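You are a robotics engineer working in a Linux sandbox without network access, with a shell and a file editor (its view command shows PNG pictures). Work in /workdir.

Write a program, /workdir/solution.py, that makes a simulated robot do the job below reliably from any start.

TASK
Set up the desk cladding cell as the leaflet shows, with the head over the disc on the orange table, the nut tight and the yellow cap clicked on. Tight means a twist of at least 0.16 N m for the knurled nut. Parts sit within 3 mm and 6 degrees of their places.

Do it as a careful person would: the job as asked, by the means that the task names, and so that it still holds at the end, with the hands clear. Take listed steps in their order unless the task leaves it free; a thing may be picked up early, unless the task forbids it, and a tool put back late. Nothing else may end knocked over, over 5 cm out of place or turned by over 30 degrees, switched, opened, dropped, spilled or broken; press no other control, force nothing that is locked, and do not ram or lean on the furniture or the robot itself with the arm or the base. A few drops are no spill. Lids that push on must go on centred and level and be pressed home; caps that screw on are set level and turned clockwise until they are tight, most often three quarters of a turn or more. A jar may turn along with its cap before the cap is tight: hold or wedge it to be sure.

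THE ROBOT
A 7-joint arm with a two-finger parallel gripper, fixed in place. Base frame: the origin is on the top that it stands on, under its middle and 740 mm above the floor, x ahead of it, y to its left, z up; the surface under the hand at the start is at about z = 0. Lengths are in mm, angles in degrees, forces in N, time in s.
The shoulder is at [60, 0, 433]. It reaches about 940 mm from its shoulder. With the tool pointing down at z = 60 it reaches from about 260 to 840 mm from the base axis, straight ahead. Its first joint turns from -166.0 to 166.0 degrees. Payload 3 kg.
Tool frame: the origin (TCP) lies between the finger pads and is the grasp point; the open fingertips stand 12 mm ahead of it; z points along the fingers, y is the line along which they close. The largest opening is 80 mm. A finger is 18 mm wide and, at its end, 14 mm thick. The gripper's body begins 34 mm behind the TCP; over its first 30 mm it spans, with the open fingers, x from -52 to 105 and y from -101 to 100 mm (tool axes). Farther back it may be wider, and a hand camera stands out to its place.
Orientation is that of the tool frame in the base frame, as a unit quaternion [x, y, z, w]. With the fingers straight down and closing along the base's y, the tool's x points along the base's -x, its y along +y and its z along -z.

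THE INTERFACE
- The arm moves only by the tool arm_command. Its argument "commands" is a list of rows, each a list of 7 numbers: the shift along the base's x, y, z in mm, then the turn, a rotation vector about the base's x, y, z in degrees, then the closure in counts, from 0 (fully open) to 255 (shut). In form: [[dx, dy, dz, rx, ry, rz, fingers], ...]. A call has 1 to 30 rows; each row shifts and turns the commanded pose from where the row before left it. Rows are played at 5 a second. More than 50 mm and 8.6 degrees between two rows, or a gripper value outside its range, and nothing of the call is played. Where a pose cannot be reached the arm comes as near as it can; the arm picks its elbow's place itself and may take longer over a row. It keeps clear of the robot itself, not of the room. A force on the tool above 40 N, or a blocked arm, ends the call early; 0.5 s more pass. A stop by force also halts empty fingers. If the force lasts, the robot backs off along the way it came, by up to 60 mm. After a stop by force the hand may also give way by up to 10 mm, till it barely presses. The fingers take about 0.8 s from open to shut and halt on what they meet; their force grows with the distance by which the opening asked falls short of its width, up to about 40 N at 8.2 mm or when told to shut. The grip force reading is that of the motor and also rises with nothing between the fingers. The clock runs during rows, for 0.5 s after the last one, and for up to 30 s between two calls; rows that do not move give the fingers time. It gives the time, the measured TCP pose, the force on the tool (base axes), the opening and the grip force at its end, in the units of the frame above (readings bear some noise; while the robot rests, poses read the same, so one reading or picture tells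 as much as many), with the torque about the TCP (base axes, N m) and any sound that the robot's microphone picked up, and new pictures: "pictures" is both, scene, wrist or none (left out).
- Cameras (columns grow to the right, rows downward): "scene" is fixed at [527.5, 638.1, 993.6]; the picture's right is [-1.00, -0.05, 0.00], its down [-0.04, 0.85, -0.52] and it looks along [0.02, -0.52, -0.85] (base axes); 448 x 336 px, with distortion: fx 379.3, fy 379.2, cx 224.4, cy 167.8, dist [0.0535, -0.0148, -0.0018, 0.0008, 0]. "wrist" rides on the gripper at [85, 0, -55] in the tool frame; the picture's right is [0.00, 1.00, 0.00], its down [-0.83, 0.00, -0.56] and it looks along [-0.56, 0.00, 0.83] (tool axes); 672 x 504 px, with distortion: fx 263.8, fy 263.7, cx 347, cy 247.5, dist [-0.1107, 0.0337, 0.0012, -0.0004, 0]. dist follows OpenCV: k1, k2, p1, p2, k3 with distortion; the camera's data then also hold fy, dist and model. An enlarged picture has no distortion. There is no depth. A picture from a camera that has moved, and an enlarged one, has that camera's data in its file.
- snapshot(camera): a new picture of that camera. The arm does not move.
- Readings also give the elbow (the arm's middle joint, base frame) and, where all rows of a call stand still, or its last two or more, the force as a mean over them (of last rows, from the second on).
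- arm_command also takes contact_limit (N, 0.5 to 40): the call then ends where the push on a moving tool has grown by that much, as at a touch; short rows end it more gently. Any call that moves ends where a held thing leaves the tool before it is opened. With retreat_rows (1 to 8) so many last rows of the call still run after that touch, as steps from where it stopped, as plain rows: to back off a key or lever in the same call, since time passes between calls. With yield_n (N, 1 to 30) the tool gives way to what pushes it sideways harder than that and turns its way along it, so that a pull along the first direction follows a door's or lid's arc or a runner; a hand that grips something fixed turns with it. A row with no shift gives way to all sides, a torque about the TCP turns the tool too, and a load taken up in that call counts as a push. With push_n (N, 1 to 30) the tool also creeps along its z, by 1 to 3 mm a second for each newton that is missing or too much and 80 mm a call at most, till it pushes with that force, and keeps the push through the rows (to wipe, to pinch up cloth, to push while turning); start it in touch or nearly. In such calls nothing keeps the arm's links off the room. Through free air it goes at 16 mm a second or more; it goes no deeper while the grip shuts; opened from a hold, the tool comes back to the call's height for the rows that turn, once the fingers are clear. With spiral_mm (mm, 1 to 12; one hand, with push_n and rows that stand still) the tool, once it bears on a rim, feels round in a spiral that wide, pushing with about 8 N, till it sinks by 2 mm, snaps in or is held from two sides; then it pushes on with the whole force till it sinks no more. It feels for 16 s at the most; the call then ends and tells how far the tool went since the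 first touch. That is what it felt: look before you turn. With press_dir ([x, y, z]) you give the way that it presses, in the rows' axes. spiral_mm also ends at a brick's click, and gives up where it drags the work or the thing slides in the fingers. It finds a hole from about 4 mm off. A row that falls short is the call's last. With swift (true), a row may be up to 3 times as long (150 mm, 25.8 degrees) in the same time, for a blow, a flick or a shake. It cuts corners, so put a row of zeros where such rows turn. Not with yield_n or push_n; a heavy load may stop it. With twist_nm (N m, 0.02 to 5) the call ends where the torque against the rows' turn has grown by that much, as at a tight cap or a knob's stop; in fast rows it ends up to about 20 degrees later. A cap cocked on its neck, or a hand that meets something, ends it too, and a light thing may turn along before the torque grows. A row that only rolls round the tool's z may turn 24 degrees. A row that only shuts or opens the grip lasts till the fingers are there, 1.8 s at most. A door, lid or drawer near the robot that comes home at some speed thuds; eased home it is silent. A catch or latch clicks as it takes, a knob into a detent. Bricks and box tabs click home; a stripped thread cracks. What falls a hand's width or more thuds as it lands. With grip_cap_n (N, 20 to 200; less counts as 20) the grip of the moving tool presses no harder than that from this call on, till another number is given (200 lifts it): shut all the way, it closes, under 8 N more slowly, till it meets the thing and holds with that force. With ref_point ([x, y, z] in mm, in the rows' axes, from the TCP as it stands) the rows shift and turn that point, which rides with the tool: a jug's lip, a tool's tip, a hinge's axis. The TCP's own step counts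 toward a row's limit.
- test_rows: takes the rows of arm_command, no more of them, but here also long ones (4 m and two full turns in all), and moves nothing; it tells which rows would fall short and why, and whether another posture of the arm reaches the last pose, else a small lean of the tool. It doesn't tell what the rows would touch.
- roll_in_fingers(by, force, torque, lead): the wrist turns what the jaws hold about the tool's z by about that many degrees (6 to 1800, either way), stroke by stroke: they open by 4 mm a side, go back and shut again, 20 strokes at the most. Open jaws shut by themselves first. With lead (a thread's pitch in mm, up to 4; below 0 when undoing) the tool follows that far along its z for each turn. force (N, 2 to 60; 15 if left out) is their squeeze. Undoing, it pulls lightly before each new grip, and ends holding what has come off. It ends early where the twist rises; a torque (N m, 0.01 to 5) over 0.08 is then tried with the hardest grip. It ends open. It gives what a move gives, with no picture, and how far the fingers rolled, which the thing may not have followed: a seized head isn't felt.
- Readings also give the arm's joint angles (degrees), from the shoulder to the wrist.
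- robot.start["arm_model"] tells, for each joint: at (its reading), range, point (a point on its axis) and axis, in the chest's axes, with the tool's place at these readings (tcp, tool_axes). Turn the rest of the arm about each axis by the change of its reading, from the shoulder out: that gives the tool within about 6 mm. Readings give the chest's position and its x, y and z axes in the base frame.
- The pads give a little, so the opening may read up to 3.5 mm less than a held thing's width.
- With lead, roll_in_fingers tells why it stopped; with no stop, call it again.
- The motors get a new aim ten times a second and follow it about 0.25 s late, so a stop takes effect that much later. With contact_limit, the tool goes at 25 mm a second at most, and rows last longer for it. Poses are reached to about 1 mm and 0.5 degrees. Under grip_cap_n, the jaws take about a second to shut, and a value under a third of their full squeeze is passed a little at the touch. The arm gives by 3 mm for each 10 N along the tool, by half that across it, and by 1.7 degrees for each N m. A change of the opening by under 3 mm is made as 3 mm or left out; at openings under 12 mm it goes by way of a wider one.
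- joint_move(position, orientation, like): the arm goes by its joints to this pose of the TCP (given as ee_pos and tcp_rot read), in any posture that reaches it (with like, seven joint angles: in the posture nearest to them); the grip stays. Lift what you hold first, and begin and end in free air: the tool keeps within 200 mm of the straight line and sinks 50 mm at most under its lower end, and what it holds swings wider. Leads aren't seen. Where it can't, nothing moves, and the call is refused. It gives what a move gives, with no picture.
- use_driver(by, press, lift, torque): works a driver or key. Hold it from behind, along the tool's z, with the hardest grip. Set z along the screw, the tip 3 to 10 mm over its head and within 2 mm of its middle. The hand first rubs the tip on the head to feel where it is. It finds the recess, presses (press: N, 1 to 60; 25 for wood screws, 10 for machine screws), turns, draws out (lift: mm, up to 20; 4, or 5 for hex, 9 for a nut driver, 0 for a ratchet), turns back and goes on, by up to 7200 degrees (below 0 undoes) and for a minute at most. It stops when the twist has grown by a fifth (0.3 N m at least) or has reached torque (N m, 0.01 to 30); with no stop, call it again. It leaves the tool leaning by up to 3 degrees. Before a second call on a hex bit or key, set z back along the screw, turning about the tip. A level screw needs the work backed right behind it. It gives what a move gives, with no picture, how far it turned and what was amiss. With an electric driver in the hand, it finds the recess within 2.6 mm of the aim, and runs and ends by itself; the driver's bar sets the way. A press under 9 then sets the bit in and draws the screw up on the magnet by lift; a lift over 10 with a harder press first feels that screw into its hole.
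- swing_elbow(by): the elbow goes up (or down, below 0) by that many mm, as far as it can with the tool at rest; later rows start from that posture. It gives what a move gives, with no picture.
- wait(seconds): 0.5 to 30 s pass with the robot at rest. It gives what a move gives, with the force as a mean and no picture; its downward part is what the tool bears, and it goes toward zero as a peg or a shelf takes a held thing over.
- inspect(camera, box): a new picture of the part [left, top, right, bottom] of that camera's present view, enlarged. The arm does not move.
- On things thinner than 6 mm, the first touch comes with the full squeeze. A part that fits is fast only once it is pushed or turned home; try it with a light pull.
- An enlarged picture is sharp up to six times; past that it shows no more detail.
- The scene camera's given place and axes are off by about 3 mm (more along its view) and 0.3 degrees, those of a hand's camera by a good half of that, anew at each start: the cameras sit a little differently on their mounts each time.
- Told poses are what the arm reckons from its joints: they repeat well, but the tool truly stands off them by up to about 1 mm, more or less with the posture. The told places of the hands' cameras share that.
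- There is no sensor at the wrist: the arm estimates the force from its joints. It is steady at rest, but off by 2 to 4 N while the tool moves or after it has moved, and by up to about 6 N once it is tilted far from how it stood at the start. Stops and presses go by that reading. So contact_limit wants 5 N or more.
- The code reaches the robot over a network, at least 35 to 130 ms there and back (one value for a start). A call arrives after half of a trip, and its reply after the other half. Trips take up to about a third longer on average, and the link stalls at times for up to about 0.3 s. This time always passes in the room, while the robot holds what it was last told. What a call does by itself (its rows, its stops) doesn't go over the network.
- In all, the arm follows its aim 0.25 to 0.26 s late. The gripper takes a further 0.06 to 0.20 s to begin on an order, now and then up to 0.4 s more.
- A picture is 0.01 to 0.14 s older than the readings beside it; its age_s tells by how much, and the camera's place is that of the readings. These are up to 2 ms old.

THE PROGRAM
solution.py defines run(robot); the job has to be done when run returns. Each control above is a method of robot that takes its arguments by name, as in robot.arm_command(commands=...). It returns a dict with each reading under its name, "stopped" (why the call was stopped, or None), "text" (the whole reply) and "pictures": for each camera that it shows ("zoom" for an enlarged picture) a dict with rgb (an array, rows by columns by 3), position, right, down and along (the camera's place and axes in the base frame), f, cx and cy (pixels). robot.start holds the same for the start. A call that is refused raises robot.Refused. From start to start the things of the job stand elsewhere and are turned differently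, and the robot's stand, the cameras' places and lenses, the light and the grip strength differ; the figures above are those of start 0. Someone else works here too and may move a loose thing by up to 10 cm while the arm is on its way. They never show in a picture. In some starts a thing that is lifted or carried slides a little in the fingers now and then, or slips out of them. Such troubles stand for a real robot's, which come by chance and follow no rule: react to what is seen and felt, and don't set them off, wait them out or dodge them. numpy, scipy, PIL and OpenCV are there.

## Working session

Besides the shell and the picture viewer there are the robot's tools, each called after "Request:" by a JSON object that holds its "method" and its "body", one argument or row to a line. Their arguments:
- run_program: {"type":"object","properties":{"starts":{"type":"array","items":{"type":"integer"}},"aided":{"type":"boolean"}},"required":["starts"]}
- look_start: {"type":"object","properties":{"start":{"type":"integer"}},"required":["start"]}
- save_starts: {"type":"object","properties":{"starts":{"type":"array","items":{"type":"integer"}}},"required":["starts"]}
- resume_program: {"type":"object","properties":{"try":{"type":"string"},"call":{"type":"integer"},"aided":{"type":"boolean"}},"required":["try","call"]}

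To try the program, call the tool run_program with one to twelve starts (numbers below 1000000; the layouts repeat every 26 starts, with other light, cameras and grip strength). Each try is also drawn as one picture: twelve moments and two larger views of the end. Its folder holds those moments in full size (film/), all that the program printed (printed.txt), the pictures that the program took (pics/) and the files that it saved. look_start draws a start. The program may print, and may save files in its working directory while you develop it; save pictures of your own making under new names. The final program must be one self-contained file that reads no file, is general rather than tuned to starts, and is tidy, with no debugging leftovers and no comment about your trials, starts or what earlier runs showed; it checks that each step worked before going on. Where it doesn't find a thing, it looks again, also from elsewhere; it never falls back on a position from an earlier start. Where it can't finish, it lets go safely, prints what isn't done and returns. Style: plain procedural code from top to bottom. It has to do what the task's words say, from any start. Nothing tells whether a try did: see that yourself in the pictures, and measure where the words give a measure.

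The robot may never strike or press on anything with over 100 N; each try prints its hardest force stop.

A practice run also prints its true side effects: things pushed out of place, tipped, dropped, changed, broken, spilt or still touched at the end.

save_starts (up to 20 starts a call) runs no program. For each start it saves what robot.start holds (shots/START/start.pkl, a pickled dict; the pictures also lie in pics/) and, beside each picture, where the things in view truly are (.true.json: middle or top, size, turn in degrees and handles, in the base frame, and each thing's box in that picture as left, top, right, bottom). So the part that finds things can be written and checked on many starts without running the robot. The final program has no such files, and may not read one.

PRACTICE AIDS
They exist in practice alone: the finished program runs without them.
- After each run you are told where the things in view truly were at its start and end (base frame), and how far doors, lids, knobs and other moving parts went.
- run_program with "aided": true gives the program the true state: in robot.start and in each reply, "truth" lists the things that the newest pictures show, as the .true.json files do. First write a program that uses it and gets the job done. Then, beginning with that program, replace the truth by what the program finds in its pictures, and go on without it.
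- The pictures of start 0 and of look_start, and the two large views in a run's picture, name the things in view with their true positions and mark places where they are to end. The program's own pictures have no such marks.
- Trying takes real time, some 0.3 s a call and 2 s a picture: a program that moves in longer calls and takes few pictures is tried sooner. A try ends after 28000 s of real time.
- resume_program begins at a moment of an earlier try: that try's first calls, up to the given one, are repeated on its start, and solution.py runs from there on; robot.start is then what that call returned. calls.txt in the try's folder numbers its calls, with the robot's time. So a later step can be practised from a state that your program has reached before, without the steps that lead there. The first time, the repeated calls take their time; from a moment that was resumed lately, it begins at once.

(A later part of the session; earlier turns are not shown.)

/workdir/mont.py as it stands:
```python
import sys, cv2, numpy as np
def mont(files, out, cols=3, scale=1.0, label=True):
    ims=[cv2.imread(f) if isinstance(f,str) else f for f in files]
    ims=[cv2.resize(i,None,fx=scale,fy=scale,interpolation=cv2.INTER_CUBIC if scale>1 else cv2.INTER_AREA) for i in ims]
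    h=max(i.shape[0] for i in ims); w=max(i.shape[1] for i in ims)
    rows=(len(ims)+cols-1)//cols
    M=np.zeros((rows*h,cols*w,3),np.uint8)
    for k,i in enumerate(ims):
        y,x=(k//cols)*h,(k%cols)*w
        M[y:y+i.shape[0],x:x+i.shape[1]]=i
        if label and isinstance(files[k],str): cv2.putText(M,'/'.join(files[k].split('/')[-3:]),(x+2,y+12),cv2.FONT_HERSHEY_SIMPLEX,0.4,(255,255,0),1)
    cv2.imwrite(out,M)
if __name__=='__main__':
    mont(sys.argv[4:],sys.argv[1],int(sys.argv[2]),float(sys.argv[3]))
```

```bash
cd /workdir && grep -v "cand " runs/009_start0/log.txt | cut -c1-230 | sed -n 25,400p | grep -v "^\[.*\]    \. .*q \[[^]]*\]$"
```

```text
[50s 61r] travel 0 0 to [572.46 157.    89.9 ] q [  17.   36.   -0.  126.   -0.   17. -170.]
[56s 66r] part disc share 0.78 moved [0.26 1.1  0.32] [-0.21  0.66  0.01]
[58s 68r] part disc share 0.77 moved [-0.23 -0.02 -0.32] [ 0.3   0.2  -0.07]
[62s 71r]       truth workpiece disc [571.0, 158.0, 9.0] yaw 64.0 tilt 0
[62s 71r] grip disc 55.6 54.7 [ 0.  -1.6  0.3]
[63s 73r]       truth workpiece disc [571.0, 158.0, 51.0] yaw 64.0 tilt 0
[63s 73r] travel 1 2 to [478.89  68.88 118.7 ] q [ 51.  29. -32. 144.  55.  18.  59.]
[64s 75r]       truth workpiece disc [570.0, 158.0, 95.0] yaw 64.0 tilt 0
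[71s 83r]       truth workpiece disc [479.0, 68.0, 199.0] yaw 147.0 tilt 1
[73s 85r]       truth workpiece disc [479.0, 68.0, 108.0] yaw 147.0 tilt 1
[73s 87r] held disc share 0.61 moved [-0.95 -0.74  0.22] [ 0.06  0.79 -0.  ]
[73s 87r] host cell share 0.68 moved [-0.42  1.01 -0.17] [-0.04 -0.02  0.01]
[74s 89r]       truth workpiece disc [479.0, 70.0, 63.0] yaw 146.0 tilt 0
[74s 90r] held disc share 0.7 moved [ 0.23 -0.26 -0.21] [ 0.02  0.31 -0.  ]
[74s 90r] host cell share 0.72 moved [-0.04  0.08 -0.  ] [-0.1  -0.03 -0.01]
[76s 92r]       truth workpiece disc [480.0, 70.0, 57.0] yaw 146.0 tilt 1
[77s 93r] off [ 0.19  0.28 -0.11] [-0.08  0.19 -0.29]
[78s 95r]    . [479.5, 71.3, 62.6] F [0.5, -0.9, -3.4] op 54.7 39.9 q [ 42  38 -20 139  62  12  54] stopped in row 6: the force on the tool changed by as much as was asked; the commanded pose now lies on the row's line, as far alo
[78s 95r]       truth workpiece disc [479.0, 71.0, 52.0] yaw 146.0 tilt 1
[78s 95r] short 6.09 [ 0.5 -0.9 -3.4]
[81s 98r]    . [478.7, 70.7, 57.3] F [0.4, -0.1, -3.6] op 54.7 40.1 q [ 40  38 -19 138  64  12  52] the tool went since the first touch: [-0.6, -0.5, -5.0] stopped in row 5: it sank and bears again, or is held from two sides; the 
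[81s 98r]       truth workpiece disc [479.0, 70.0, 47.0] yaw 146.0 tilt 0
[81s 98r] after spiral [-0.71 -0.22 -0.21]
[84s 101r] part disc share 0.9 moved [ 0.82 -0.27  0.49] [-0.19 -0.11 -0.  ]
[84s 102r] plan block to cell final cost 0.6 0.23 0.37 grip [ 0.  0. 18.] leans [10, 10] drop 0.0
[86s 104r] travel 0 1 to [789.46 307.09  90.95] q [ 20.  70.   3.  59.   4.  43. -39.]
[91s 109r] part block share 0.74 moved [ 0.24  0.96 -0.2 ] [0.   0.36 0.54]
[93s 111r] part block share 0.81 moved [-0.04  0.06  0.1 ] [ 0.2  -0.18 -0.15]
[97s 115r] grip block 56 56.0 [ 1.4  0.1 -0.2]
[99s 117r]       truth small die block [789.0, 309.0, 54.0] yaw 58.0 tilt 0
[99s 117r] travel 1 2 to [422.44  13.6  119.73] q [ 70.  35. -51. 151.  56.  27. 102.]
[100s 120r]       truth small die block [790.0, 309.0, 98.0] yaw 58.0 tilt 0
[103s 125r]       truth small die block [649.0, 181.0, 150.0] yaw -27.0 tilt 14
[106s 130r]       truth small die block [422.0, 13.0, 202.0] yaw -135.0 tilt 0
[107s 132r]       truth small die block [422.0, 13.0, 112.0] yaw -135.0 tilt 0
[107s 134r] held block share 0.81 moved [-0.88 -1.2  -0.25] [ 0.06 -0.1  -0.1 ]
[107s 134r] host cell share 0.85 moved [-0.16 -0.17 -0.49] [-0.03 -0.03 -0.02]
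[109s 137r]       truth small die block [423.0, 13.0, 66.0] yaw -135.0 tilt 0
[109s 138r] held block share 0.79 moved [-0.13 -0.09  0.16] [ 0.07 -0.46 -0.05]
[109s 138r] host cell share 0.84 moved [-0.05  0.03  0.11] [ 0.01 -0.04  0.03]
[110s 139r]       truth small die block [423.0, 13.0, 61.0] yaw -135.0 tilt 0
[111s 141r] off [-0.55  0.31  0.5 ] [0.19 0.05 0.13]
[113s 143r]    . [424.4, 12.7, 63.9] F [-0.4, -0.8, -3.2] op 56.0 39.8 q [ 62  45 -40 144  72  25  92] stopped in row 6: the force on the tool changed by as much as was asked; the commanded pose now lies on the row's line, as far 
[113s 143r]       truth small die block [424.0, 12.0, 56.0] yaw -135.0 tilt 0
[113s 143r] short 6.8 [-0.4 -0.8 -3.2]
[124s 165r]    . [423.1, 14.0, 63.1] F [-0.7, 0.3, -2.9] op 56.0 40.2 q [ 62  45 -39 145  72  23  94] the tool went since the first touch: [-1.2, 1.0, -0.6] stopped in row 5: it sank and bears again, or is held from two sides; the
[124s 165r]       truth small die block [423.0, 13.0, 55.0] yaw -136.0 tilt 2
[124s 165r] after spiral [-0.65  0.81  5.  ]
[126s 167r]       truth small die block [423.0, 13.0, 53.0] yaw -135.0 tilt 7
[127s 169r] part block share 0.61 moved [ 0.46 -1.93  1.58] [-1.16 -1.73 -1.46]
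[127s 171r] plan collar to cell final cost 0.64 0.0 0.64 grip [ 0.  0. 19.] leans [0, 0] drop 6.4
[131s 174r] travel 3 3 to [ 671.28 -112.57   91.97] q [ -10.   45.   -0.  108.   -0.   28. -169.]
[143s 183r] part collar share 0.77 moved [-0.65  1.58 -1.3 ] [ 0.45  0.94 -0.1 ]
[145s 186r] part collar share 0.76 moved [-0.07  0.09  0.13] [-0.05  0.1  -0.03]
[148s 189r]       truth height collar [670.0, -111.0, 11.0] yaw 56.0 tilt 0
[148s 189r] grip collar 34 32.4 [-0.7 -0.5 -0.2]
[150s 191r]       truth height collar [669.0, -111.0, 52.0] yaw 56.0 tilt 0
[150s 192r] travel 4 0 to [535.1   12.81 234.85] q [ -35.   10.   36.  142.  -11.   30. -110.]
[152s 196r]       truth height collar [669.0, -110.0, 233.0] yaw 56.0 tilt 0
[154s 199r]       truth height collar [535.0, 14.0, 225.0] yaw 17.0 tilt 1
[154s 200r] held collar share 0.44 moved [-0.8  -0.31 -0.06] [-0.08  4.72  0.01]
[154s 201r] host cell share 0.72 moved [ 0.52 -1.06  0.51] [0.13 0.05 0.08]
[156s 203r]       truth height collar [535.0, 12.0, 180.0] yaw 17.0 tilt 4
[156s 204r] held collar share 0.52 moved [-1.42 -0.7   0.21] [-0.01 -1.58  0.  ]
[156s 205r] host cell share 0.77 moved [-0.09  0.3  -0.2 ] [-0.12 -0.07 -0.05]
[157s 206r]       truth height collar [535.0, 11.0, 175.0] yaw 17.0 tilt 2
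[158s 208r] off [-0.13  0.45  0.36] [0.22 0.16 0.07]
[162s 214r]    . [537.1, 10.1, 162.2] F [1.1, 1.1, 0.6] op 32.4 40.0 q [ -30   23   27  140  -18   23 -107] stopped in row 18: the force on the tool changed by as much as was asked; the commanded pose now lies on the row's line, a
[162s 214r]       truth height collar [536.0, 12.0, 152.0] yaw 17.0 tilt 3
[162s 214r] short 34.66 [1.1 1.1 0.6]
[168s 224r]    . [535.7, 12.9, 126.2] F [0.7, -0.4, -1.1] op 32.4 39.5 q [ -23   28   20  138  -25   20 -101] the tool went since the first touch: [-1.4, 3.1, -35.9] stops so far: 1, the hardest at 40 N stopped in row 5: the force
[168s 224r]       truth height collar [534.0, 14.0, 116.0] yaw 17.0 tilt 3
[168s 224r] after spiral [-0.33  3.85  4.06]
[169s 225r]    . [535.7, 12.9, 126.2] F [0.6, -0.4, -0.9] op 44.5 0.1 q [ -23   28   20  138  -25   20 -101] stops so far: 1, the hardest at 40 N
[169s 225r]       truth height collar [534.0, 14.0, 111.0] yaw 17.0 tilt 0
[170s 226r]    . [535.2, 12.9, 186.7] F [-0.3, -0.7, -0.3] op 44.5 0.0 q [ -30   18   28  140  -17   26 -107] stops so far: 1, the hardest at 40 N
[170s 227r] part collar share 0.82 moved [-0.26 -0.01 -0.49] [0.43 0.15 0.01]
[170s 228r] plan arm to cell final cost 0.0 0.0 0.0 grip [ 0. 10. 13.] leans [0, 0] drop 0.0
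[173s 230r]    . [535.2, 12.8, 186.5] F [-0.2, -0.8, -0.4] op 54.4 0.0 q [ -29   18   28  140  -17   26 -107] stops so far: 1, the hardest at 40 N
[173s 230r] travel 1 0 to [662.05 289.31  85.79] q [26. 51. -0. 95. -0. 33. 75.]
[174s 231r]    . [534.6, 12.8, 231.2] F [0.8, -0.6, -0.9] op 54.4 0.1 q [ -33   11   33  141   -9   32 -113] stops so far: 1, the hardest at 40 N
[180s 234r]    . [662.3, 289.3, 85.7] F [0.2, -0.2, 0.2] op 54.4 0.0 q [26 51 -1 95  1 33 75] stops so far: 1, the hardest at 40 N
[180s 235r] part arm share 0.84 moved [-0.31  1.32  0.25] [-0.11 -0.03  0.07]
[182s 237r]    . [662.2, 290.5, 45.6] F [-0.1, -0.4, 0.5] op 54.4 0.2 q [26 57 -1 92  1 31 75] stops so far: 1, the hardest at 40 N
[182s 238r] part arm share 0.84 moved [ 0.04 -0.17  0.1 ] [-0.04 -0.01  0.01]
[184s 239r]    . [661.4, 290.3, 15.9] F [-1.2, -0.3, 1.0] op 54.4 0.0 q [26 61 -1 89  1 30 75] stops so far: 1, the hardest at 40 N
[186s 241r]    . [661.5, 291.0, 16.2] F [-0.5, 0.3, 1.0] op 43.9 40.1 q [27 61 -1 89  1 30 75] stops so far: 1, the hardest at 40 N
[186s 241r] grip arm 44 43.9 [-0.5  0.3  1. ]
[187s 243r]    . [661.6, 290.4, 57.7] F [-0.1, -0.1, -3.7] op 43.9 39.9 q [27 55 -1 93  1 32 75] stops so far: 1, the hardest at 40 N
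[187s 243r]       truth head arm [667.0, 284.0, 52.0] yaw 41.0 tilt 0
[187s 243r] travel 0 0 to [514.44  33.18 228.85] q [   4.    6.    0.  146.    0.   28. -131.]
[191s 249r]    . [622.8, 150.9, 163.3] F [-0.5, -0.6, -3.1] op 43.9 40.3 q [ 15  31   0 120   0  30 -27] stops so far: 1, the hardest at 40 N
[191s 249r]       truth head arm [629.0, 157.0, 158.0] yaw 132.0 tilt 1
[194s 255r]    . [514.9, 33.5, 228.8] F [1.3, -0.2, -2.6] op 43.9 40.0 q [   2    6    3  146    0   28 -130] stops so far: 1, the hardest at 40 N
[194s 255r]       truth head arm [508.0, 40.0, 224.0] yaw -135.0 tilt 0
[194s 256r] held arm share 0.82 moved [ 1.39 -1.23  0.07] [-0.05  0.14  0.07]
[194s 256r] host cell share 0.76 moved [ 0.29 -0.2   0.47] [-0.05 -0.12 -0.07]
[196s 258r]    . [512.7, 32.9, 184.1] F [0.2, 0.0, -2.5] op 43.9 40.2 q [   1   13    2  146   -1   21 -130] stops so far: 1, the hardest at 40 N
[196s 258r]       truth head arm [506.0, 39.0, 179.0] yaw -135.0 tilt 0
[196s 259r] held arm share 0.83 moved [ 0.06 -0.12 -0.02] [-0.01  0.04  0.04]
[196s 260r] host cell share 0.77 moved [0.05 0.09 0.08] [-0.05 -0.14  0.  ]
[197s 261r]    . [512.4, 33.0, 178.7] F [0.6, 0.2, -2.4] op 43.9 40.2 q [   4   14    0  146    1   20 -132] stops so far: 1, the hardest at 40 N
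[197s 261r]       truth head arm [506.0, 40.0, 174.0] yaw -135.0 tilt 0
[198s 262r]    . [512.4, 33.1, 178.4] F [0.3, 0.2, -2.4] op 43.9 40.3 q [   4   14    0  146    1   20 -132] stops so far: 1, the hardest at 40 N
[198s 262r] off [-0.26 -0.09 -0.03] [-0.02 -0.12  0.23]
[202s 268r]    . [512.8, 33.8, 158.5] F [0.4, 1.2, -1.3] op 43.9 40.2 q [   4   18    0  145    1   17 -132] stops so far: 1, the hardest at 40 N stopped in row 16: the force on the tool changed by as much as was asked; the comman
[202s 268r]       truth head arm [506.0, 40.0, 154.0] yaw -135.0 tilt 0
[202s 268r] short 21.07 [ 0.4  1.2 -1.3]
[206s 275r]    . [512.9, 36.4, 137.8] F [0.3, -0.6, -1.1] op 43.9 39.7 q [   6   22   -1  145   -1   13 -129] the tool went since the first touch: [0.2, 2.1, -20.2] stops so far: 1, the hardest at 40 N stopped in row 5: it sank an
[206s 275r]       truth head arm [506.0, 43.0, 133.0] yaw -136.0 tilt 1
[206s 275r] after spiral [ 0.24  3.21 -0.63]
[207s 277r]    . [512.9, 36.4, 137.7] F [-0.2, -1.0, 0.5] op 56.0 0.0 q [   6   22   -1  145   -1   13 -129] stops so far: 1, the hardest at 40 N
[209s 278r]    . [512.7, 36.5, 197.0] F [1.2, -0.6, 0.7] op 56.0 0.1 q [   5   11   -1  146   -2   22 -128] stops so far: 1, the hardest at 40 N
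[209s 279r] part arm share 0.82 moved [-0.3   0.29 -1.18] [-0.99 -1.16  0.03]
[209s 280r] plan nut to cell final cost 0.0 0.0 0.0 grip [ 0.   0.  11.5] leans [0, 0] drop 0.0
[212s 282r]    . [512.6, 36.5, 197.1] F [1.2, -0.5, 0.7] op 38.9 0.1 q [   5   11   -1  146   -2   22 -128] stops so far: 1, the hardest at 40 N
[212s 282r] travel 0 1 to [581.37 244.45  84.44] q [  25.   41.   -0.  117.   -0.   22. -169.]
[214s 284r]    . [581.7, 244.6, 129.1] F [-0.4, 0.1, -1.1] op 38.9 0.0 q [  25   35    0  120    0   26 -169] stops so far: 1, the hardest at 40 N
[214s 285r]    . [581.7, 244.6, 84.6] F [0.5, -0.9, 0.3] op 38.9 0.0 q [  24   41    1  117   -1   22 -168] stops so far: 1, the hardest at 40 N
[214s 286r] part nut share 0.79 moved [-0.3   1.28  0.47] [-0.08  0.36 -0.  ]
[217s 288r]    . [581.0, 245.3, 44.8] F [0.7, 0.0, -0.1] op 38.9 0.1 q [  24   47    1  115   -2   19 -167] stops so far: 1, the hardest at 40 N
[217s 289r] part nut share 0.79 moved [ 0.07 -0.04  0.23] [-0.03  0.06 -0.  ]
[219s 291r]    . [581.7, 245.7, 14.4] F [-0.2, -0.2, 0.3] op 38.9 0.0 q [  25   52    0  112    0   18 -169] stops so far: 1, the hardest at 40 N
[220s 292r]    . [581.7, 245.8, 14.6] F [0.0, -0.3, 0.7] op 26.5 40.1 q [  25   52    0  112    0   18 -169] stops so far: 1, the hardest at 40 N
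[220s 292r] grip nut 27.7 26.5 [ 0.  -0.3  0.7]
[222s 294r]    . [581.3, 245.4, 57.1] F [0.6, 0.2, -0.7] op 26.5 39.8 q [  24   45    1  115   -1   20 -168] stops so far: 1, the hardest at 40 N
[222s 294r]       truth knurled nut [580.0, 245.0, 50.0] yaw -36.0 tilt 0
[222s 294r] travel 0 0 to [535.74  12.79 227.27] q [ 35.  11. -32. 142.  12.  29. 113.]
[229s 305r]    . [535.3, 13.3, 226.8] F [0.8, -0.3, -1.0] op 26.5 39.5 q [ 38  11 -35 142  14  30 112] stops so far: 1, the hardest at 40 N
[229s 305r]       truth knurled nut [535.0, 13.0, 220.0] yaw 10.0 tilt 1
[229s 306r] held nut share 0.54 moved [-1.09 -0.73  1.08] [-0.03 -0.04  0.  ]
[229s 307r] host cell share 0.65 moved [-0.01  0.77 -0.17] [-0.18 -0.04  0.05]
[231s 309r]    . [536.8, 13.3, 183.4] F [0.8, 0.2, -0.6] op 26.5 39.8 q [ 32  18 -27 141  21  24 107] stops so far: 1, the hardest at 40 N
[231s 309r]       truth knurled nut [536.0, 13.0, 177.0] yaw 10.0 tilt 1
[231s 310r] held nut share 0.7 moved [-0.06 -0.39  0.04] [-0.01 -0.19  0.  ]
[231s 310r] host cell share 0.69 moved [-0.03  0.01  0.19] [-0.18 -0.07  0.01]
[232s 312r]    . [537.3, 13.7, 177.3] F [1.6, -0.6, -0.6] op 26.5 40.4 q [ 31  19 -26 140  22  24 106] stops so far: 1, the hardest at 40 N
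[232s 312r]       truth knurled nut [537.0, 13.0, 170.0] yaw 10.0 tilt 1
[233s 313r]    . [537.3, 13.7, 177.5] F [1.8, -0.5, -0.3] op 26.5 40.1 q [ 31  19 -26 140  22  24 106] stops so far: 1, the hardest at 40 N
[233s 313r] off [ 0.1  -0.35  0.1 ] [-0.02  0.25 -0.16]
[235s 315r]    . [537.4, 13.8, 173.7] F [0.6, -0.1, 0.4] op 26.5 40.3 q [ 31  20 -26 140  23  23 105] stops so far: 1, the hardest at 40 N stopped in row 4: the force on the tool changed by as much as was asked; the commanded pose
[235s 315r]       truth knurled nut [537.0, 13.0, 167.0] yaw 10.0 tilt 1
[235s 315r] short 15.3 [ 0.6 -0.1  0.4]
[239s 322r]    . [535.0, 14.6, 166.3] F [1.1, 1.0, -0.5] op 26.3 39.8 q [ 30  21 -25 140  24  22 105] the tool went since the first touch: [-2.5, 0.8, -7.6] stops so far: 1, the hardest at 40 N stopped in row 5: it sank and bears 
[239s 322r]       truth knurled nut [535.0, 14.0, 159.0] yaw 13.0 tilt 0
[239s 322r] after spiral [-2.2   0.55  6.9 ]
[302s 401r]    . [534.2, 13.8, 162.4] F [0.7, 0.1, -0.5] op 41.4 0.0 q [ 37  23 -30 140  32  22 119] stops so far: 1, the hardest at 40 N fingers rolled: 920.0 strokes: 6
[302s 401r]       truth knurled nut [535.0, 14.0, 156.0] yaw 175.0 tilt 0
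[302s 401r] time: 301.6
ee_pos: [534.2, 13.8, 162.4]
tcp_rot: [0.941, 0.339, 0.007, 0.001]
force: [0.7, 0.1, -0.5]
mean force: [0.62, 0.06, -0.95]
moment: [0.05, 0.12, 0.06]
opening: 41.4
grip_force: 0.0
joint angles: [36.9, 23.0, -30.3, 140.4, 32.2, 21.7, 118.8]
elbow: [236.0, 80.2, 696.1]
chest position: [-0.1, -0.1, 432.8]
chest axes: [[1.0, 0.0, 0.0], [0.0, 1.0, 0.0], [0.0, 0.0, 1.0]]
stops so far: 1, the hardest at 40 N
fingers rolled: 920.0
strokes: 6
[303s 402r]    . [534.2, 13.8, 162.4] F [0.7, 0.3, -0.5] op 38.3 0.0 q [ 37  23 -30 140  32  22 119] stops so far: 1, the hardest at 40 N
[304s 403r]    . [534.3, 14.1, 222.1] F [-0.1, -0.2, -1.0] op 38.3 0.1 q [ 63  19 -58 141  33  31 119] stops so far: 1, the hardest at 40 N
< truncated lines 166-180 >
...19s 420r] travel 3 0 to [478.29  70.35 284.74] q [  8.  -3.   0. 145.   4.  47.  21.]
[321s 422r]    . [589.6, -26.8, 264.5] F [0.6, -0.1, -3.8] op 41.6 40.0 q [ -2  15  -1 123  -1  51  -4] stops so far: 1, the hardest at 40 N
[321s 422r]       truth powder nozzle [589.0, -26.0, 220.0] yaw -173.0 tilt 1
[323s 424r]    . [478.3, 70.5, 284.9] F [-0.1, 0.0, -4.1] op 41.6 40.1 q [  5  -3   4 145   4  47  21] stops so far: 1, the hardest at 40 N
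[323s 424r]       truth powder nozzle [478.0, 71.0, 241.0] yaw 170.0 tilt 1
[323s 425r] held nozzle share 0.58 moved [ 0.81 -0.49 -0.13] [-0.43  0.3  -0.08]
[323s 426r] host arm share 0.65 moved [ 0.22 -1.02  0.04] [-0.01 -0.06  0.03]
[325s 428r]    . [479.3, 70.0, 239.6] F [0.0, -0.1, -3.9] op 41.6 40.2 q [  5   4   4 145   5  40  20] stops so far: 1, the hardest at 40 N
[325s 428r]       truth powder nozzle [479.0, 71.0, 196.0] yaw 170.0 tilt 1
[325s 429r] held nozzle share 0.62 moved [ 0.05 -0.1  -0.04] [-0.23 -0.06 -0.04]
[325s 429r] host arm share 0.66 moved [ 0.49 -0.32 -0.12] [-0.11 -0.16  0.09]
[326s 430r]    . [480.0, 70.2, 233.3] F [-0.4, -0.1, -4.2] op 41.6 39.6 q [  5   5   4 145   5  40  20] stops so far: 1, the hardest at 40 N
[326s 430r]       truth powder nozzle [479.0, 71.0, 189.0] yaw 170.0 tilt 1
[327s 431r]    . [479.9, 70.1, 233.4] F [-0.3, -0.1, -4.2] op 41.6 40.0 q [  5   5   4 145   5  40  20] stops so far: 1, the hardest at 40 N
[327s 431r] off [0.03 0.26 0.09] [0.06 0.14 0.14]
[333s 437r]    . [479.8, 70.1, 188.1] F [0.3, 0.0, -3.3] op 41.6 40.1 q [  5  12   4 145   5  33  19] stops so far: 1, the hardest at 40 N
[333s 437r]       truth powder nozzle [479.0, 71.0, 144.0] yaw 170.0 tilt 1
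[339s 445r]    . [479.6, 70.7, 156.6] F [-0.1, 0.3, -2.4] op 41.6 40.1 q [  8  17   1 144   6  29  18] stops so far: 1, the hardest at 40 N stopped in row 23: the force on the tool changed by as much as was asked; the commanded po
[339s 445r]       truth powder nozzle [478.0, 71.0, 113.0] yaw 170.0 tilt 1
[339s 445r] short 1.38 [-0.1  0.3 -2.4]
[340s 446r]    . [479.6, 69.6, 156.7] F [0.5, 0.5, 0.0] op 53.6 0.0 q [  8  17   1 144   6  29  18] stops so far: 1, the hardest at 40 N
[340s 446r]       truth powder nozzle [479.0, 70.0, 111.0] yaw 170.0 tilt 2
[342s 448r]    . [479.5, 70.0, 216.0] F [0.3, -0.6, -0.3] op 53.6 0.0 q [  8   7   1 145   5  37  19] stops so far: 1, the hardest at 40 N
[342s 449r] part nozzle share 0.64 moved [ 0.05  0.51 -0.78] [ 0.11 -0.05 -0.01]
[342s 451r] plan body to nozzle final cost 0.01 0.0 0.0 grip [ 0.  0. 36.] leans [0, 0] drop 0.0
[345s 453r]    . [479.6, 70.0, 216.3] F [0.4, -0.3, -0.2] op 53.6 0.1 q [  8   7   1 145   5  37  19] stops so far: 1, the hardest at 40 N
[345s 454r] travel 0 0 to [484.15 332.92 108.89] q [ 38.  34.  -0. 126.  -0.  20.  85.]
[348s 455r]    . [483.8, 332.8, 108.7] F [0.9, -0.1, 1.2] op 53.6 0.0 q [ 39  34  -1 126   0  20  85] stops so far: 1, the hardest at 40 N
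[348s 456r] part body share 0.76 moved [-0.54  1.1  -0.54] [-0.07 -0.15 -0.06]
[350s 458r]    . [483.4, 333.5, 68.1] F [1.4, -0.4, 0.9] op 53.6 0.0 q [ 39  40  -1 124   0  16  85] stops so far: 1, the hardest at 40 N
[350s 459r] part body share 0.77 moved [-0.05  0.04  0.16] [-0.26 -0.26 -0.03]
[352s 460r]    . [482.5, 334.3, 37.9] F [0.3, -0.4, 1.0] op 53.6 0.1 q [ 40  45  -1 122   0  13  85] stops so far: 1, the hardest at 40 N
[354s 462r]    . [483.0, 334.3, 38.2] F [0.8, -0.5, 1.2] op 43.7 39.7 q [ 40  45  -1 122   0  13  85] stops so far: 1, the hardest at 40 N
[354s 462r] grip body 43.8 43.7 [ 0.8 -0.5  1.2]
[356s 464r]    . [483.0, 333.7, 80.7] F [0.0, -0.7, -1.6] op 43.7 40.1 q [ 40  38  -1 125   0  17  85] stops so far: 1, the hardest at 40 N
[356s 464r]       truth head body [482.0, 334.0, 66.0] yaw 131.0 tilt 0
[356s 464r] travel 0 0 to [478.15  69.5  246.9 ] q [ 15.  -1.  -5. 152.   0.  29.  54.]
[358s 468r]    . [478.1, 69.2, 247.1] F [0.5, -0.1, -1.7] op 43.7 40.0 q [ 17  -1  -8 152   0  28  54] stops so far: 1, the hardest at 40 N
[358s 468r]       truth head body [477.0, 70.0, 233.0] yaw 132.0 tilt 1
[358s 469r] held body share 0.6 moved [ 1.29 -1.15 -0.42] [ 0.08  1.57 -0.  ]
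[358s 469r] host nozzle share 0.52 moved [-0.07  0.22 -0.18] [-0.02  0.03  0.  ]
[360s 471r]    . [478.7, 70.1, 201.0] F [0.6, 0.1, -0.8] op 43.7 40.6 q [ 17   7  -8 152   0  19  55] stops so far: 1, the hardest at 40 N
[360s 471r]       truth head body [478.0, 71.0, 187.0] yaw 132.0 tilt 1
[360s 473r] held body share 0.64 moved [ 0.13 -0.2  -0.08] [ 0.05  0.06 -0.  ]
[360s 473r] host nozzle share 0.49 moved [-0.    0.02 -0.04] [-0.02 -0.01  0.01]
[361s 474r]    . [479.6, 70.1, 195.3] F [1.3, 0.4, -0.6] op 43.7 39.8 q [ 17   8  -7 152   1  18  54] stops so far: 1, the hardest at 40 N
[361s 474r]       truth head body [479.0, 71.0, 181.0] yaw 132.0 tilt 1
[362s 475r]    . [479.5, 70.1, 194.9] F [1.4, 0.7, -0.9] op 43.7 40.4 q [ 17   8  -7 152   1  18  54] stops so far: 1, the hardest at 40 N
[362s 475r] off [-0.25  0.09 -0.3 ] [ 0.18  0.01 -0.11]
[363s 478r]    . [479.4, 70.5, 190.1] F [1.0, 0.4, -1.4] op 43.7 40.1 q [ 17   9  -7 152   1  18  54] stops so far: 1, the hardest at 40 N stopped in row 6: the force on the tool changed by as much as was asked; the commanded pose
[363s 478r]       truth head body [479.0, 71.0, 176.0] yaw 132.0 tilt 1
[363s 478r] short 9.9 [ 1.   0.4 -1.4]
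[366s 486r]    . [478.7, 71.1, 181.8] F [-0.4, 0.1, 0.8] op 43.7 39.4 q [ 19  11  -8 152  -1  16  57] the tool went since the first touch: [-0.2, 0.4, -7.4] stops so far: 1, the hardest at 40 N stopped in row 5: it sank and bears 
[366s 486r]       truth head body [478.0, 71.0, 168.0] yaw 132.0 tilt 1
[366s 486r] after spiral [-1.05  1.09  0.6 ]
[367s 487r]    . [478.7, 71.1, 181.7] F [0.2, 0.0, -0.3] op 55.6 0.1 q [ 19  11  -8 152  -1  16  57] stops so far: 1, the hardest at 40 N
[369s 489r]    . [478.2, 71.0, 241.2] F [0.6, 0.6, -0.7] op 55.6 0.0 q [ 19   0  -9 153  -4  26  58] stops so far: 1, the hardest at 40 N
[369s 490r] part body share 0.69 moved [ 0.25  0.58 -0.33] [-1.03 -0.9   0.03]
[369s 492r] plan lens to body final cost 0.03 0.0 0.03 grip [ 0.  0. 27.] leans [0, 1] drop 0.0
[372s 494r]    . [478.2, 71.1, 241.0] F [0.5, 0.5, -0.8] op 46.6 0.0 q [ 19   0  -9 153  -4  26  58] stops so far: 1, the hardest at 40 N
[372s 494r] travel 0 1 to [664.1   79.8  100.29] q [   8.   42.   -0.  111.   -0.   27. -141.]
[378s 498r]    . [664.2, 79.9, 144.9] F [-0.5, -0.3, 0.9] op 46.6 0.0 q [   5   36    2  113   -3   31 -139] stops so far: 1, the hardest at 40 N
[379s 499r]    . [664.9, 80.2, 100.8] F [0.1, -0.1, 0.4] op 46.6 0.0 q [   5   42    2  111   -4   27 -139] stops so far: 1, the hardest at 40 N
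[379s 500r] part lens share 0.54 moved [0.56 0.52 0.03] [-0.01 -0.26 -0.01]
[382s 502r]    . [664.6, 80.3, 60.4] F [0.4, 0.2, 0.5] op 46.6 0.0 q [   6   48    1  108   -3   23 -139] stops so far: 1, the hardest at 40 N
[382s 503r] part lens share 0.52 moved [ 0.21 -0.04 -0.28] [-0.01 -0.22 -0.  ]
[384s 504r]    . [665.3, 80.6, 30.1] F [0.4, 0.8, 1.1] op 46.6 0.2 q [   6   52    1  106   -3   21 -139] stops so far: 1, the hardest at 40 N
[385s 506r]    . [665.3, 80.7, 30.3] F [1.2, 1.8, 1.6] op 34.9 40.1 q [   6   52    1  106   -3   21 -139] stops so far: 1, the hardest at 40 N
[385s 506r] grip lens 36 34.9 [1.2 1.8 1.6]
[386s 508r]    . [664.9, 80.5, 72.3] F [0.6, -0.1, -0.1] op 34.9 40.1 q [   6   46    2  109   -4   24 -139] stops so far: 1, the hardest at 40 N
[386s 508r]       truth lens barrel [662.0, 82.0, 68.0] yaw -135.0 tilt 0
[386s 508r] travel 1 0 to [478.24  70.85 275.89] q [   9.   -5.    1.  152.   -2.   33. -124.]
[388s 510r]    . [664.5, 80.3, 117.0] F [-0.4, -0.5, -1.3] op 34.9 40.5 q [   5   40    3  112   -4   28 -138] stops so far: 1, the hardest at 40 N
[388s 510r]       truth lens barrel [661.0, 82.0, 113.0] yaw -135.0 tilt 0
[390s 513r]    . [477.7, 70.4, 276.0] F [0.3, 0.0, 0.4] op 34.9 40.2 q [   6   -6    3  152   -2   33 -124] stops so far: 1, the hardest at 40 N
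[390s 513r]       truth lens barrel [476.0, 73.0, 272.0] yaw -148.0 tilt 1
[390s 514r] held lens share 0.33 moved [-2.73 -0.25 -0.02] [-0.05 -4.1  -0.  ]
[390s 514r] host body share 0.7 moved [ 0.25 -0.78  0.46] [ 0.03  0.06 -0.03]
[391s 515r]    . [480.3, 67.9, 231.5] F [0.2, -0.4, 1.6] op 34.9 40.0 q [   6    2    3  153   -9   23 -118] stops so far: 1, the hardest at 40 N
[391s 515r]       truth lens barrel [478.0, 70.0, 228.0] yaw -148.0 tilt 3
[391s 516r] held lens share 0.46 moved [-0.23 -0.46 -0.53] [-0.11 -1.2  -0.01]
[391s 516r] host body share 0.67 moved [ 0.33 -0.29  0.21] [-0.33 -0.22 -0.  ]
[393s 518r]    . [480.0, 67.4, 225.3] F [0.6, -0.3, 0.8] op 34.9 39.8 q [   6    2    3  154  -12   21 -115] stops so far: 1, the hardest at 40 N
[393s 518r]       truth lens barrel [478.0, 70.0, 221.0] yaw -148.0 tilt 5
[393s 519r]    . [479.9, 67.4, 225.2] F [0.5, -0.5, 0.8] op 34.9 40.4 q [   6    2    3  154  -12   21 -115] stops so far: 1, the hardest at 40 N
[393s 519r] off [-0.28  0.03 -0.06] [-0.03 -0.02 -0.  ]
[396s 523r]    . [480.4, 67.4, 217.3] F [0.8, 0.1, 1.2] op 34.9 40.1 q [   6    4    3  153  -13   20 -114] stops so far: 1, the hardest at 40 N stopped in row 9: the force on the tool changed by as much as was asked; the commande
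[396s 523r]       truth lens barrel [478.0, 70.0, 213.0] yaw -148.0 tilt 5
[396s 523r] short 7.04 [0.8 0.1 1.2]
[400s 532r]    . [479.3, 70.9, 207.3] F [0.5, 0.2, 1.6] op 34.9 39.8 q [   5    6    4  153  -11   19 -116] the tool went since the first touch: [-1.0, 3.3, -9.6] stops so far: 1, the hardest at 40 N stopped in row 5: it sank and 
[400s 532r]       truth lens barrel [477.0, 73.0, 203.0] yaw -148.0 tilt 3
[400s 532r] after spiral [-0.88  3.53 -3.96]
[401s 534r]    . [479.2, 70.9, 207.2] F [0.9, 0.1, -0.7] op 47.0 0.0 q [   5    6    4  153  -11   19 -116] stops so far: 1, the hardest at 40 N
[403s 535r]    . [478.6, 70.5, 267.5] F [0.2, 0.1, 0.0] op 47.0 0.0 q [   5   -5    5  153   -6   29 -120] stops so far: 1, the hardest at 40 N
[403s 536r] part lens share 0.63 moved [ 0.46 -0.12  2.27] [ 1.11  0.75 -0.01]
[403s 537r] plan cap to lens final cost 1.23 0.0 1.23 grip [ 0.   0.  11.5] leans [0, 1] drop 0.0
[405s 538r]    . [478.8, 70.4, 267.2] F [0.1, 0.1, -0.3] op 30.1 0.0 q [   5   -4    5  153   -6   29 -120] stops so far: 1, the hardest at 40 N
[405s 538r] travel 1 0 to [369.1  292.83  84.43] q [  43.   29.   -0.  146.   -0.    5. -157.]
[406s 539r]    . [478.5, 70.2, 312.0] F [0.2, -0.4, -0.2] op 30.1 0.0 q [   6  -11    4  152   -4   37 -122] stops so far: 1, the hardest at 40 N
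[408s 541r]    . [369.0, 292.7, 84.4] F [0.7, -0.1, 0.1] op 30.1 0.0 q [  44   29    0  146    1    5 -158] stops so far: 1, the hardest at 40 N
[408s 541r] part cap share 0.91 moved [-0.59  1.07 -0.21] [-0.05  0.23 -0.  ]
[411s 543r]    . [368.6, 293.8, 44.1] F [1.1, -0.9, 0.6] op 30.1 0.1 q [  44   37    0  143    0    0 -157] stops so far: 1, the hardest at 40 N
[411s 544r] part cap share 0.89 moved [-0.09 -0.01 -0.02] [-0.02  0.13 -0.  ]
[413s 545r]    . [368.7, 294.1, 14.6] F [1.1, 0.3, 0.4] op 30.1 0.0 q [  43   43    0  140   -1   -2 -156] stops so far: 1, the hardest at 40 N
[414s 546r]    . [368.4, 293.6, 14.0] F [0.9, 0.3, 0.2] op 17.6 39.9 q [  43   43    0  140   -1   -2 -156] stops so far: 1, the hardest at 40 N
[414s 546r]       truth yellow dust cap [368.0, 293.0, 8.0] yaw 176.0 tilt 1
[414s 546r] grip cap 19 17.6 [0.9 0.3 0.2]
[415s 548r]    . [368.2, 293.1, 55.9] F [0.6, -0.2, -0.7] op 17.6 40.1 q [  42   35    1  144   -2    2 -156] stops so far: 1, the hardest at 40 N
[415s 548r]       truth yellow dust cap [368.0, 293.0, 50.0] yaw 176.0 tilt 1
[415s 548r] travel 0 0 to [479.66  69.05 296.87] q [-70. -70.  88. 141.  83.  77. 115.]
[420s 554r]    . [473.7, 272.3, 395.5] F [0.5, -0.1, 0.7] op 17.6 39.9 q [-12 -17  43 143  39  39 -20] stops so far: 1, the hardest at 40 N
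[420s 554r]       truth yellow dust cap [474.0, 275.0, 390.0] yaw -4.0 tilt 21
[424s 561r]    . [480.1, 68.4, 297.0] F [0.9, -0.3, 0.1] op 17.6 40.2 q [ 93 -65 -82 144 -67  74 -80] stops so far: 1, the hardest at 40 N
[424s 561r]       truth yellow dust cap [480.0, 68.0, 291.0] yaw 110.0 tilt 1
[424s 562r] held cap share 0.66 moved [-1.09 -0.97  0.53] [-0.06 -0.45 -0.  ]
[424s 562r] host lens share 0.59 moved [-0.74  1.38 -1.32] [ 0.03  0.   -0.01]
[426s 564r]    . [478.5, 69.4, 251.2] F [-0.4, 0.5, 0.1] op 17.6 40.0 q [ 96 -64 -89 145 -75  69 -77] stops so far: 1, the hardest at 40 N
[426s 564r]       truth yellow dust cap [479.0, 69.0, 246.0] yaw 110.0 tilt 1
[426s 565r] held cap share 0.79 moved [ 0.28 -0.28 -0.2 ] [-0.03 -0.13 -0.  ]
[426s 565r] host lens share 0.62 moved [-1.    1.06 -0.99] [ 0.03  0.02 -0.  ]
[427s 566r]    . [477.8, 70.0, 244.3] F [0.1, 0.4, -0.5] op 17.6 40.1 q [ 96 -64 -90 146 -75  69 -76] stops so far: 1, the hardest at 40 N
[427s 566r]       truth yellow dust cap [478.0, 70.0, 239.0] yaw 110.0 tilt 1
[428s 567r]    . [477.8, 70.0, 244.3] F [0.1, 0.5, -0.3] op 17.6 39.6 q [ 96 -64 -90 146 -75  69 -76] stops so far: 1, the hardest at 40 N
[428s 567r] off [ 0.32 -0.16  0.4 ] [0.14 0.15 0.19]
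[430s 572r]    . [477.7, 70.5, 238.4] F [1.3, 0.4, 1.1] op 17.6 40.4 q [ 96 -64 -91 145 -76  68 -76] stops so far: 1, the hardest at 40 N stopped in row 8: the force on the tool changed by as much as was asked; the commanded pose 
[430s 572r]       truth yellow dust cap [478.0, 70.0, 233.0] yaw 110.0 tilt 1
[430s 572r] short 8.5 [1.3 0.4 1.1]
[447s 618r]    . [475.6, 70.9, 237.6] F [2.1, -2.7, 8.2] op 17.6 40.3 q [ 96 -61 -92 146 -75  65 -75] the tool went since the first touch: [-2.2, 0.1, -0.2] stops so far: 1, the hardest at 40 N
[447s 618r]       truth head body [477.0, 73.0, 167.0] yaw 134.0 tilt 5
[447s 618r]       truth lens barrel [475.0, 76.0, 203.0] yaw -146.0 tilt 5
[447s 618r]       truth yellow dust cap [476.0, 71.0, 232.0] yaw 109.0 tilt 1
[447s 618r] after spiral [-1.88  0.74  6.7 ]
[450s 625r]    . [478.7, 71.0, 229.8] F [3.1, -0.8, 26.1] op 17.6 39.8 q [ 97 -61 -93 146 -76  64 -76] stops so far: 1, the hardest at 40 N
[450s 625r]       truth head body [477.0, 73.0, 165.0] yaw 134.0 tilt 4
[450s 625r]       truth lens barrel [475.0, 75.0, 201.0] yaw -145.0 tilt 4
[450s 625r]       truth yellow dust cap [478.0, 71.0, 226.0] yaw 106.0 tilt 30
[452s 630r]    . [478.8, 71.7, 231.6] F [0.0, -0.3, -0.2] op 29.7 0.1 q [ 97 -61 -93 146 -76  64 -76] stops so far: 1, the hardest at 40 N
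[452s 630r]       truth head arm [506.0, 43.0, 132.0] yaw -135.0 tilt 2
[452s 630r]       truth powder nozzle [479.0, 70.0, 110.0] yaw 170.0 tilt 2
[452s 630r]       truth head body [477.0, 73.0, 167.0] yaw 134.0 tilt 2
[452s 630r]       truth lens barrel [476.0, 74.0, 203.0] yaw -146.0 tilt 2
[452s 630r]       truth yellow dust cap [476.0, 74.0, 226.0] yaw 115.0 tilt 2
[454s 631r]    . [475.8, 69.7, 279.2] F [0.4, 0.3, 0.0] op 29.7 0.0 q [ 93 -60 -84 146 -68  68 -79] stops so far: 1, the hardest at 40 N
```

View /workdir/runs/009_start0/film.png

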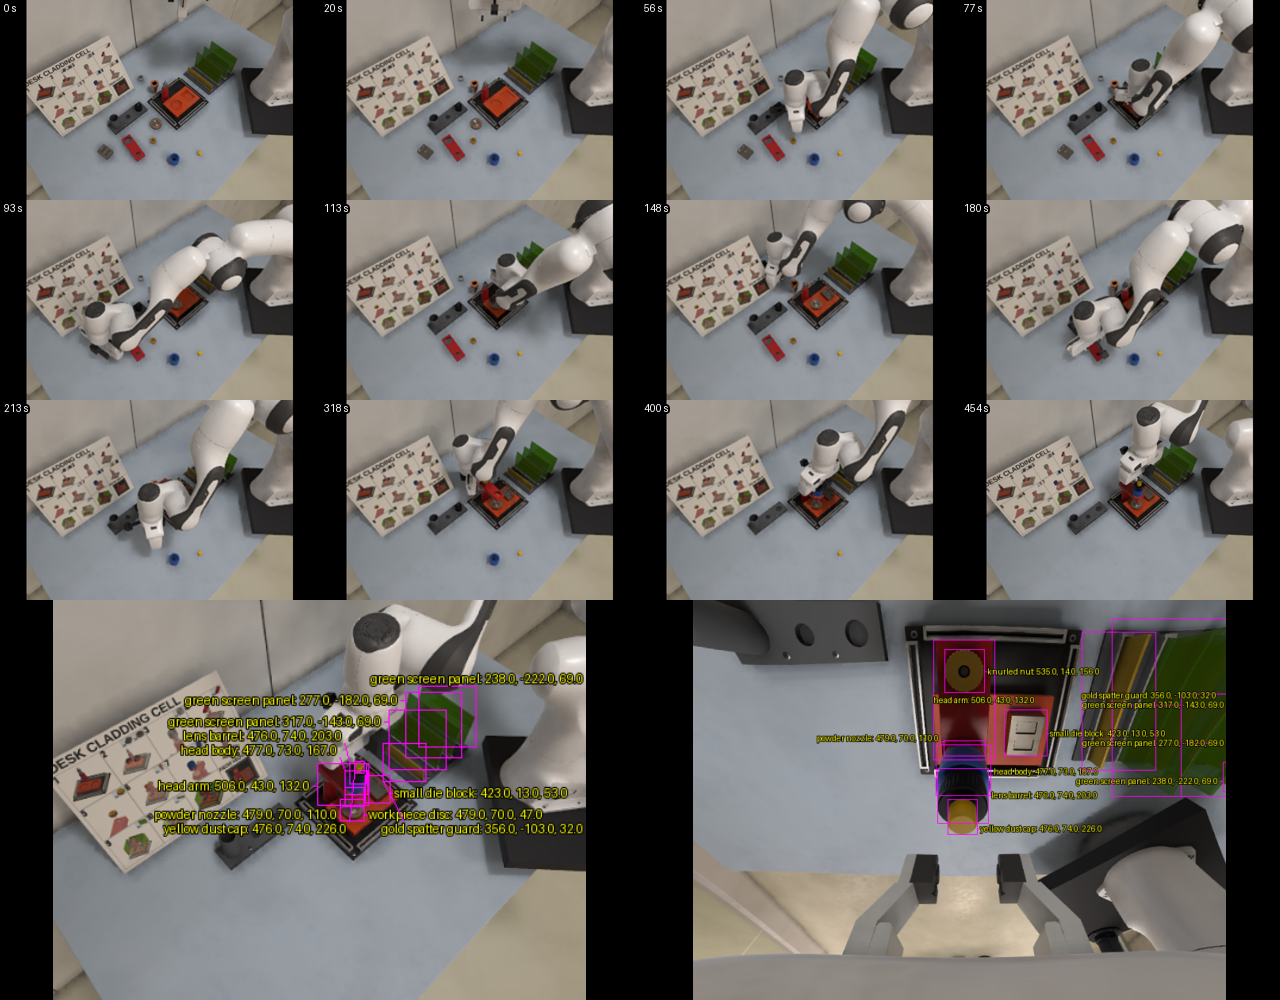

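```bash
cd /workdir && grep -E "calibration|\] cell" runs/009_start0/log.txt; ls runs/009_start0/pics | grep png | tr '\n' ' '; cat runs/009_start0/pics/$(ls runs/009_start0/pics | grep json | sed -n 20p) | tr -d ' \n' | cut -c1-600; echo; sed -n '28,40p' runs/009_start0/calls.txt | cut -c1-200; grep -m1 "stopped in row 6" runs/009_start0/log.txt | cut -c90-;  grep -m1 "it sank" runs/009_start0/log.txt | cut -c90-; grep -m1 "hardest at 40 N stopped in row 5: the force" runs/009_start0/log.txt | cut -c90-; tail -12 runs/009_start0/log.txt | grep -v truth | cut -c1-330
```

```text
[2s 3r] cell [451.89  37.15  44.  ] [(np.float64(0.73), 153), (np.float64(0.41), -22), (np.float64(0.35), -54)] [np.float32(0.69448787), np.float32(0.43227294), np.float32(0.35822994), np.float32(0.34071806)]
[17s 17r] calibration 0.77 [-0.2  -0.63 -1.75 -0.08  0.25  0.17]
000_scene.png 000_wrist.png 002_wrist.png 005_zoom.png 007_zoom.png 010_zoom.png 012_zoom.png 015_zoom.png 017_zoom.png 019_zoom.png 022_zoom.png 024_zoom.png 027_zoom.png 033_zoom.png 035_zoom.png 044_zoom.png 046_zoom.png 055_zoom.png 061_zoom.png 064_zoom.png 074_zoom.png 076_zoom.png 085_zoom.png 092_zoom.png 094_zoom.png 101_zoom.png 103_zoom.png 112_zoom.png 117_zoom.png 119_zoom.png 126_zoom.png 128_zoom.png 136_zoom.png 141_zoom.png 143_zoom.png 149_zoom.png 151_zoom.png 160_zoom.png 164_zoom.png 166_zoom.png 173_zoom.png 175_zoom.png 183_zoom.png 186_zoom.png 188_zoom.png 194_zoom.png 196_zoom.png 203_zoom.png 208_zoom.png 210_zoom.png 216_zoom.png 218_zoom.png 226_zoom.png 230_zoom.png 232_zoom.png 239_zoom.png 241_zoom.png {"position":[740.6,227.9,90.5],"right":[-0.8462,0.5327,0.0019],"down":[0.3885,0.6145,0.6865],"along":[0.3646,0.5818,-0.7271],"f":796.5,"cx":324.3,"cy":170.6,"age_s":0.047}

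28 58.3 s inspect
29 60.3 s arm_command
30 61.7 s arm_command
31 63.2 s arm_command
32 64.5 s arm_command
33 71.3 s joint_move
34 72.7 s arm_command
35 72.8 s inspect
36 74.5 s arm_command
37 74.6 s inspect
38 75.7 s arm_command
39 76.6 s arm_command
40 78.4 s arm_command
2  12  54] stopped in row 6: the force on the tool changed by as much as was asked; the commanded pose now lies on the row's line, as far along as the tool got
4  12  52] the tool went since the first touch: [-0.6, -0.5, -5.0] stopped in row 5: it sank and bears again, or is held from two sides; the commanded pose is now the measured one
 138  -25   20 -101] the tool went since the first touch: [-1.4, 3.1, -35.9] stops so far: 1, the hardest at 40 N stopped in row 5: the force on the tool passed its limit at 40 N (the readings are from after the stop); the commanded pose is now the measured one
[447s 618r] after spiral [-1.88  0.74  6.7 ]
[450s 625r]    . [478.7, 71.0, 229.8] F [3.1, -0.8, 26.1] op 17.6 39.8 q [ 97 -61 -93 146 -76  64 -76] stops so far: 1, the hardest at 40 N
[452s 630r]    . [478.8, 71.7, 231.6] F [0.0, -0.3, -0.2] op 29.7 0.1 q [ 97 -61 -93 146 -76  64 -76] stops so far: 1, the hardest at 40 N
[454s 631r]    . [475.8, 69.7, 279.2] F [0.4, 0.3, 0.0] op 29.7 0.0 q [ 93 -60 -84 146 -68  68 -79] stops so far: 1, the hardest at 40 N
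```

```bash
cd /workdir/runs/009_start0/pics && python3 ../../../mont.py ../../../tmp/m.png 4 0.72 035_zoom.png 046_zoom.png 076_zoom.png 103_zoom.png 128_zoom.png 151_zoom.png 175_zoom.png 196_zoom.png 218_zoom.png 241_zoom.png 160_zoom.png 085_zoom.png
```

```text
(no output)
```

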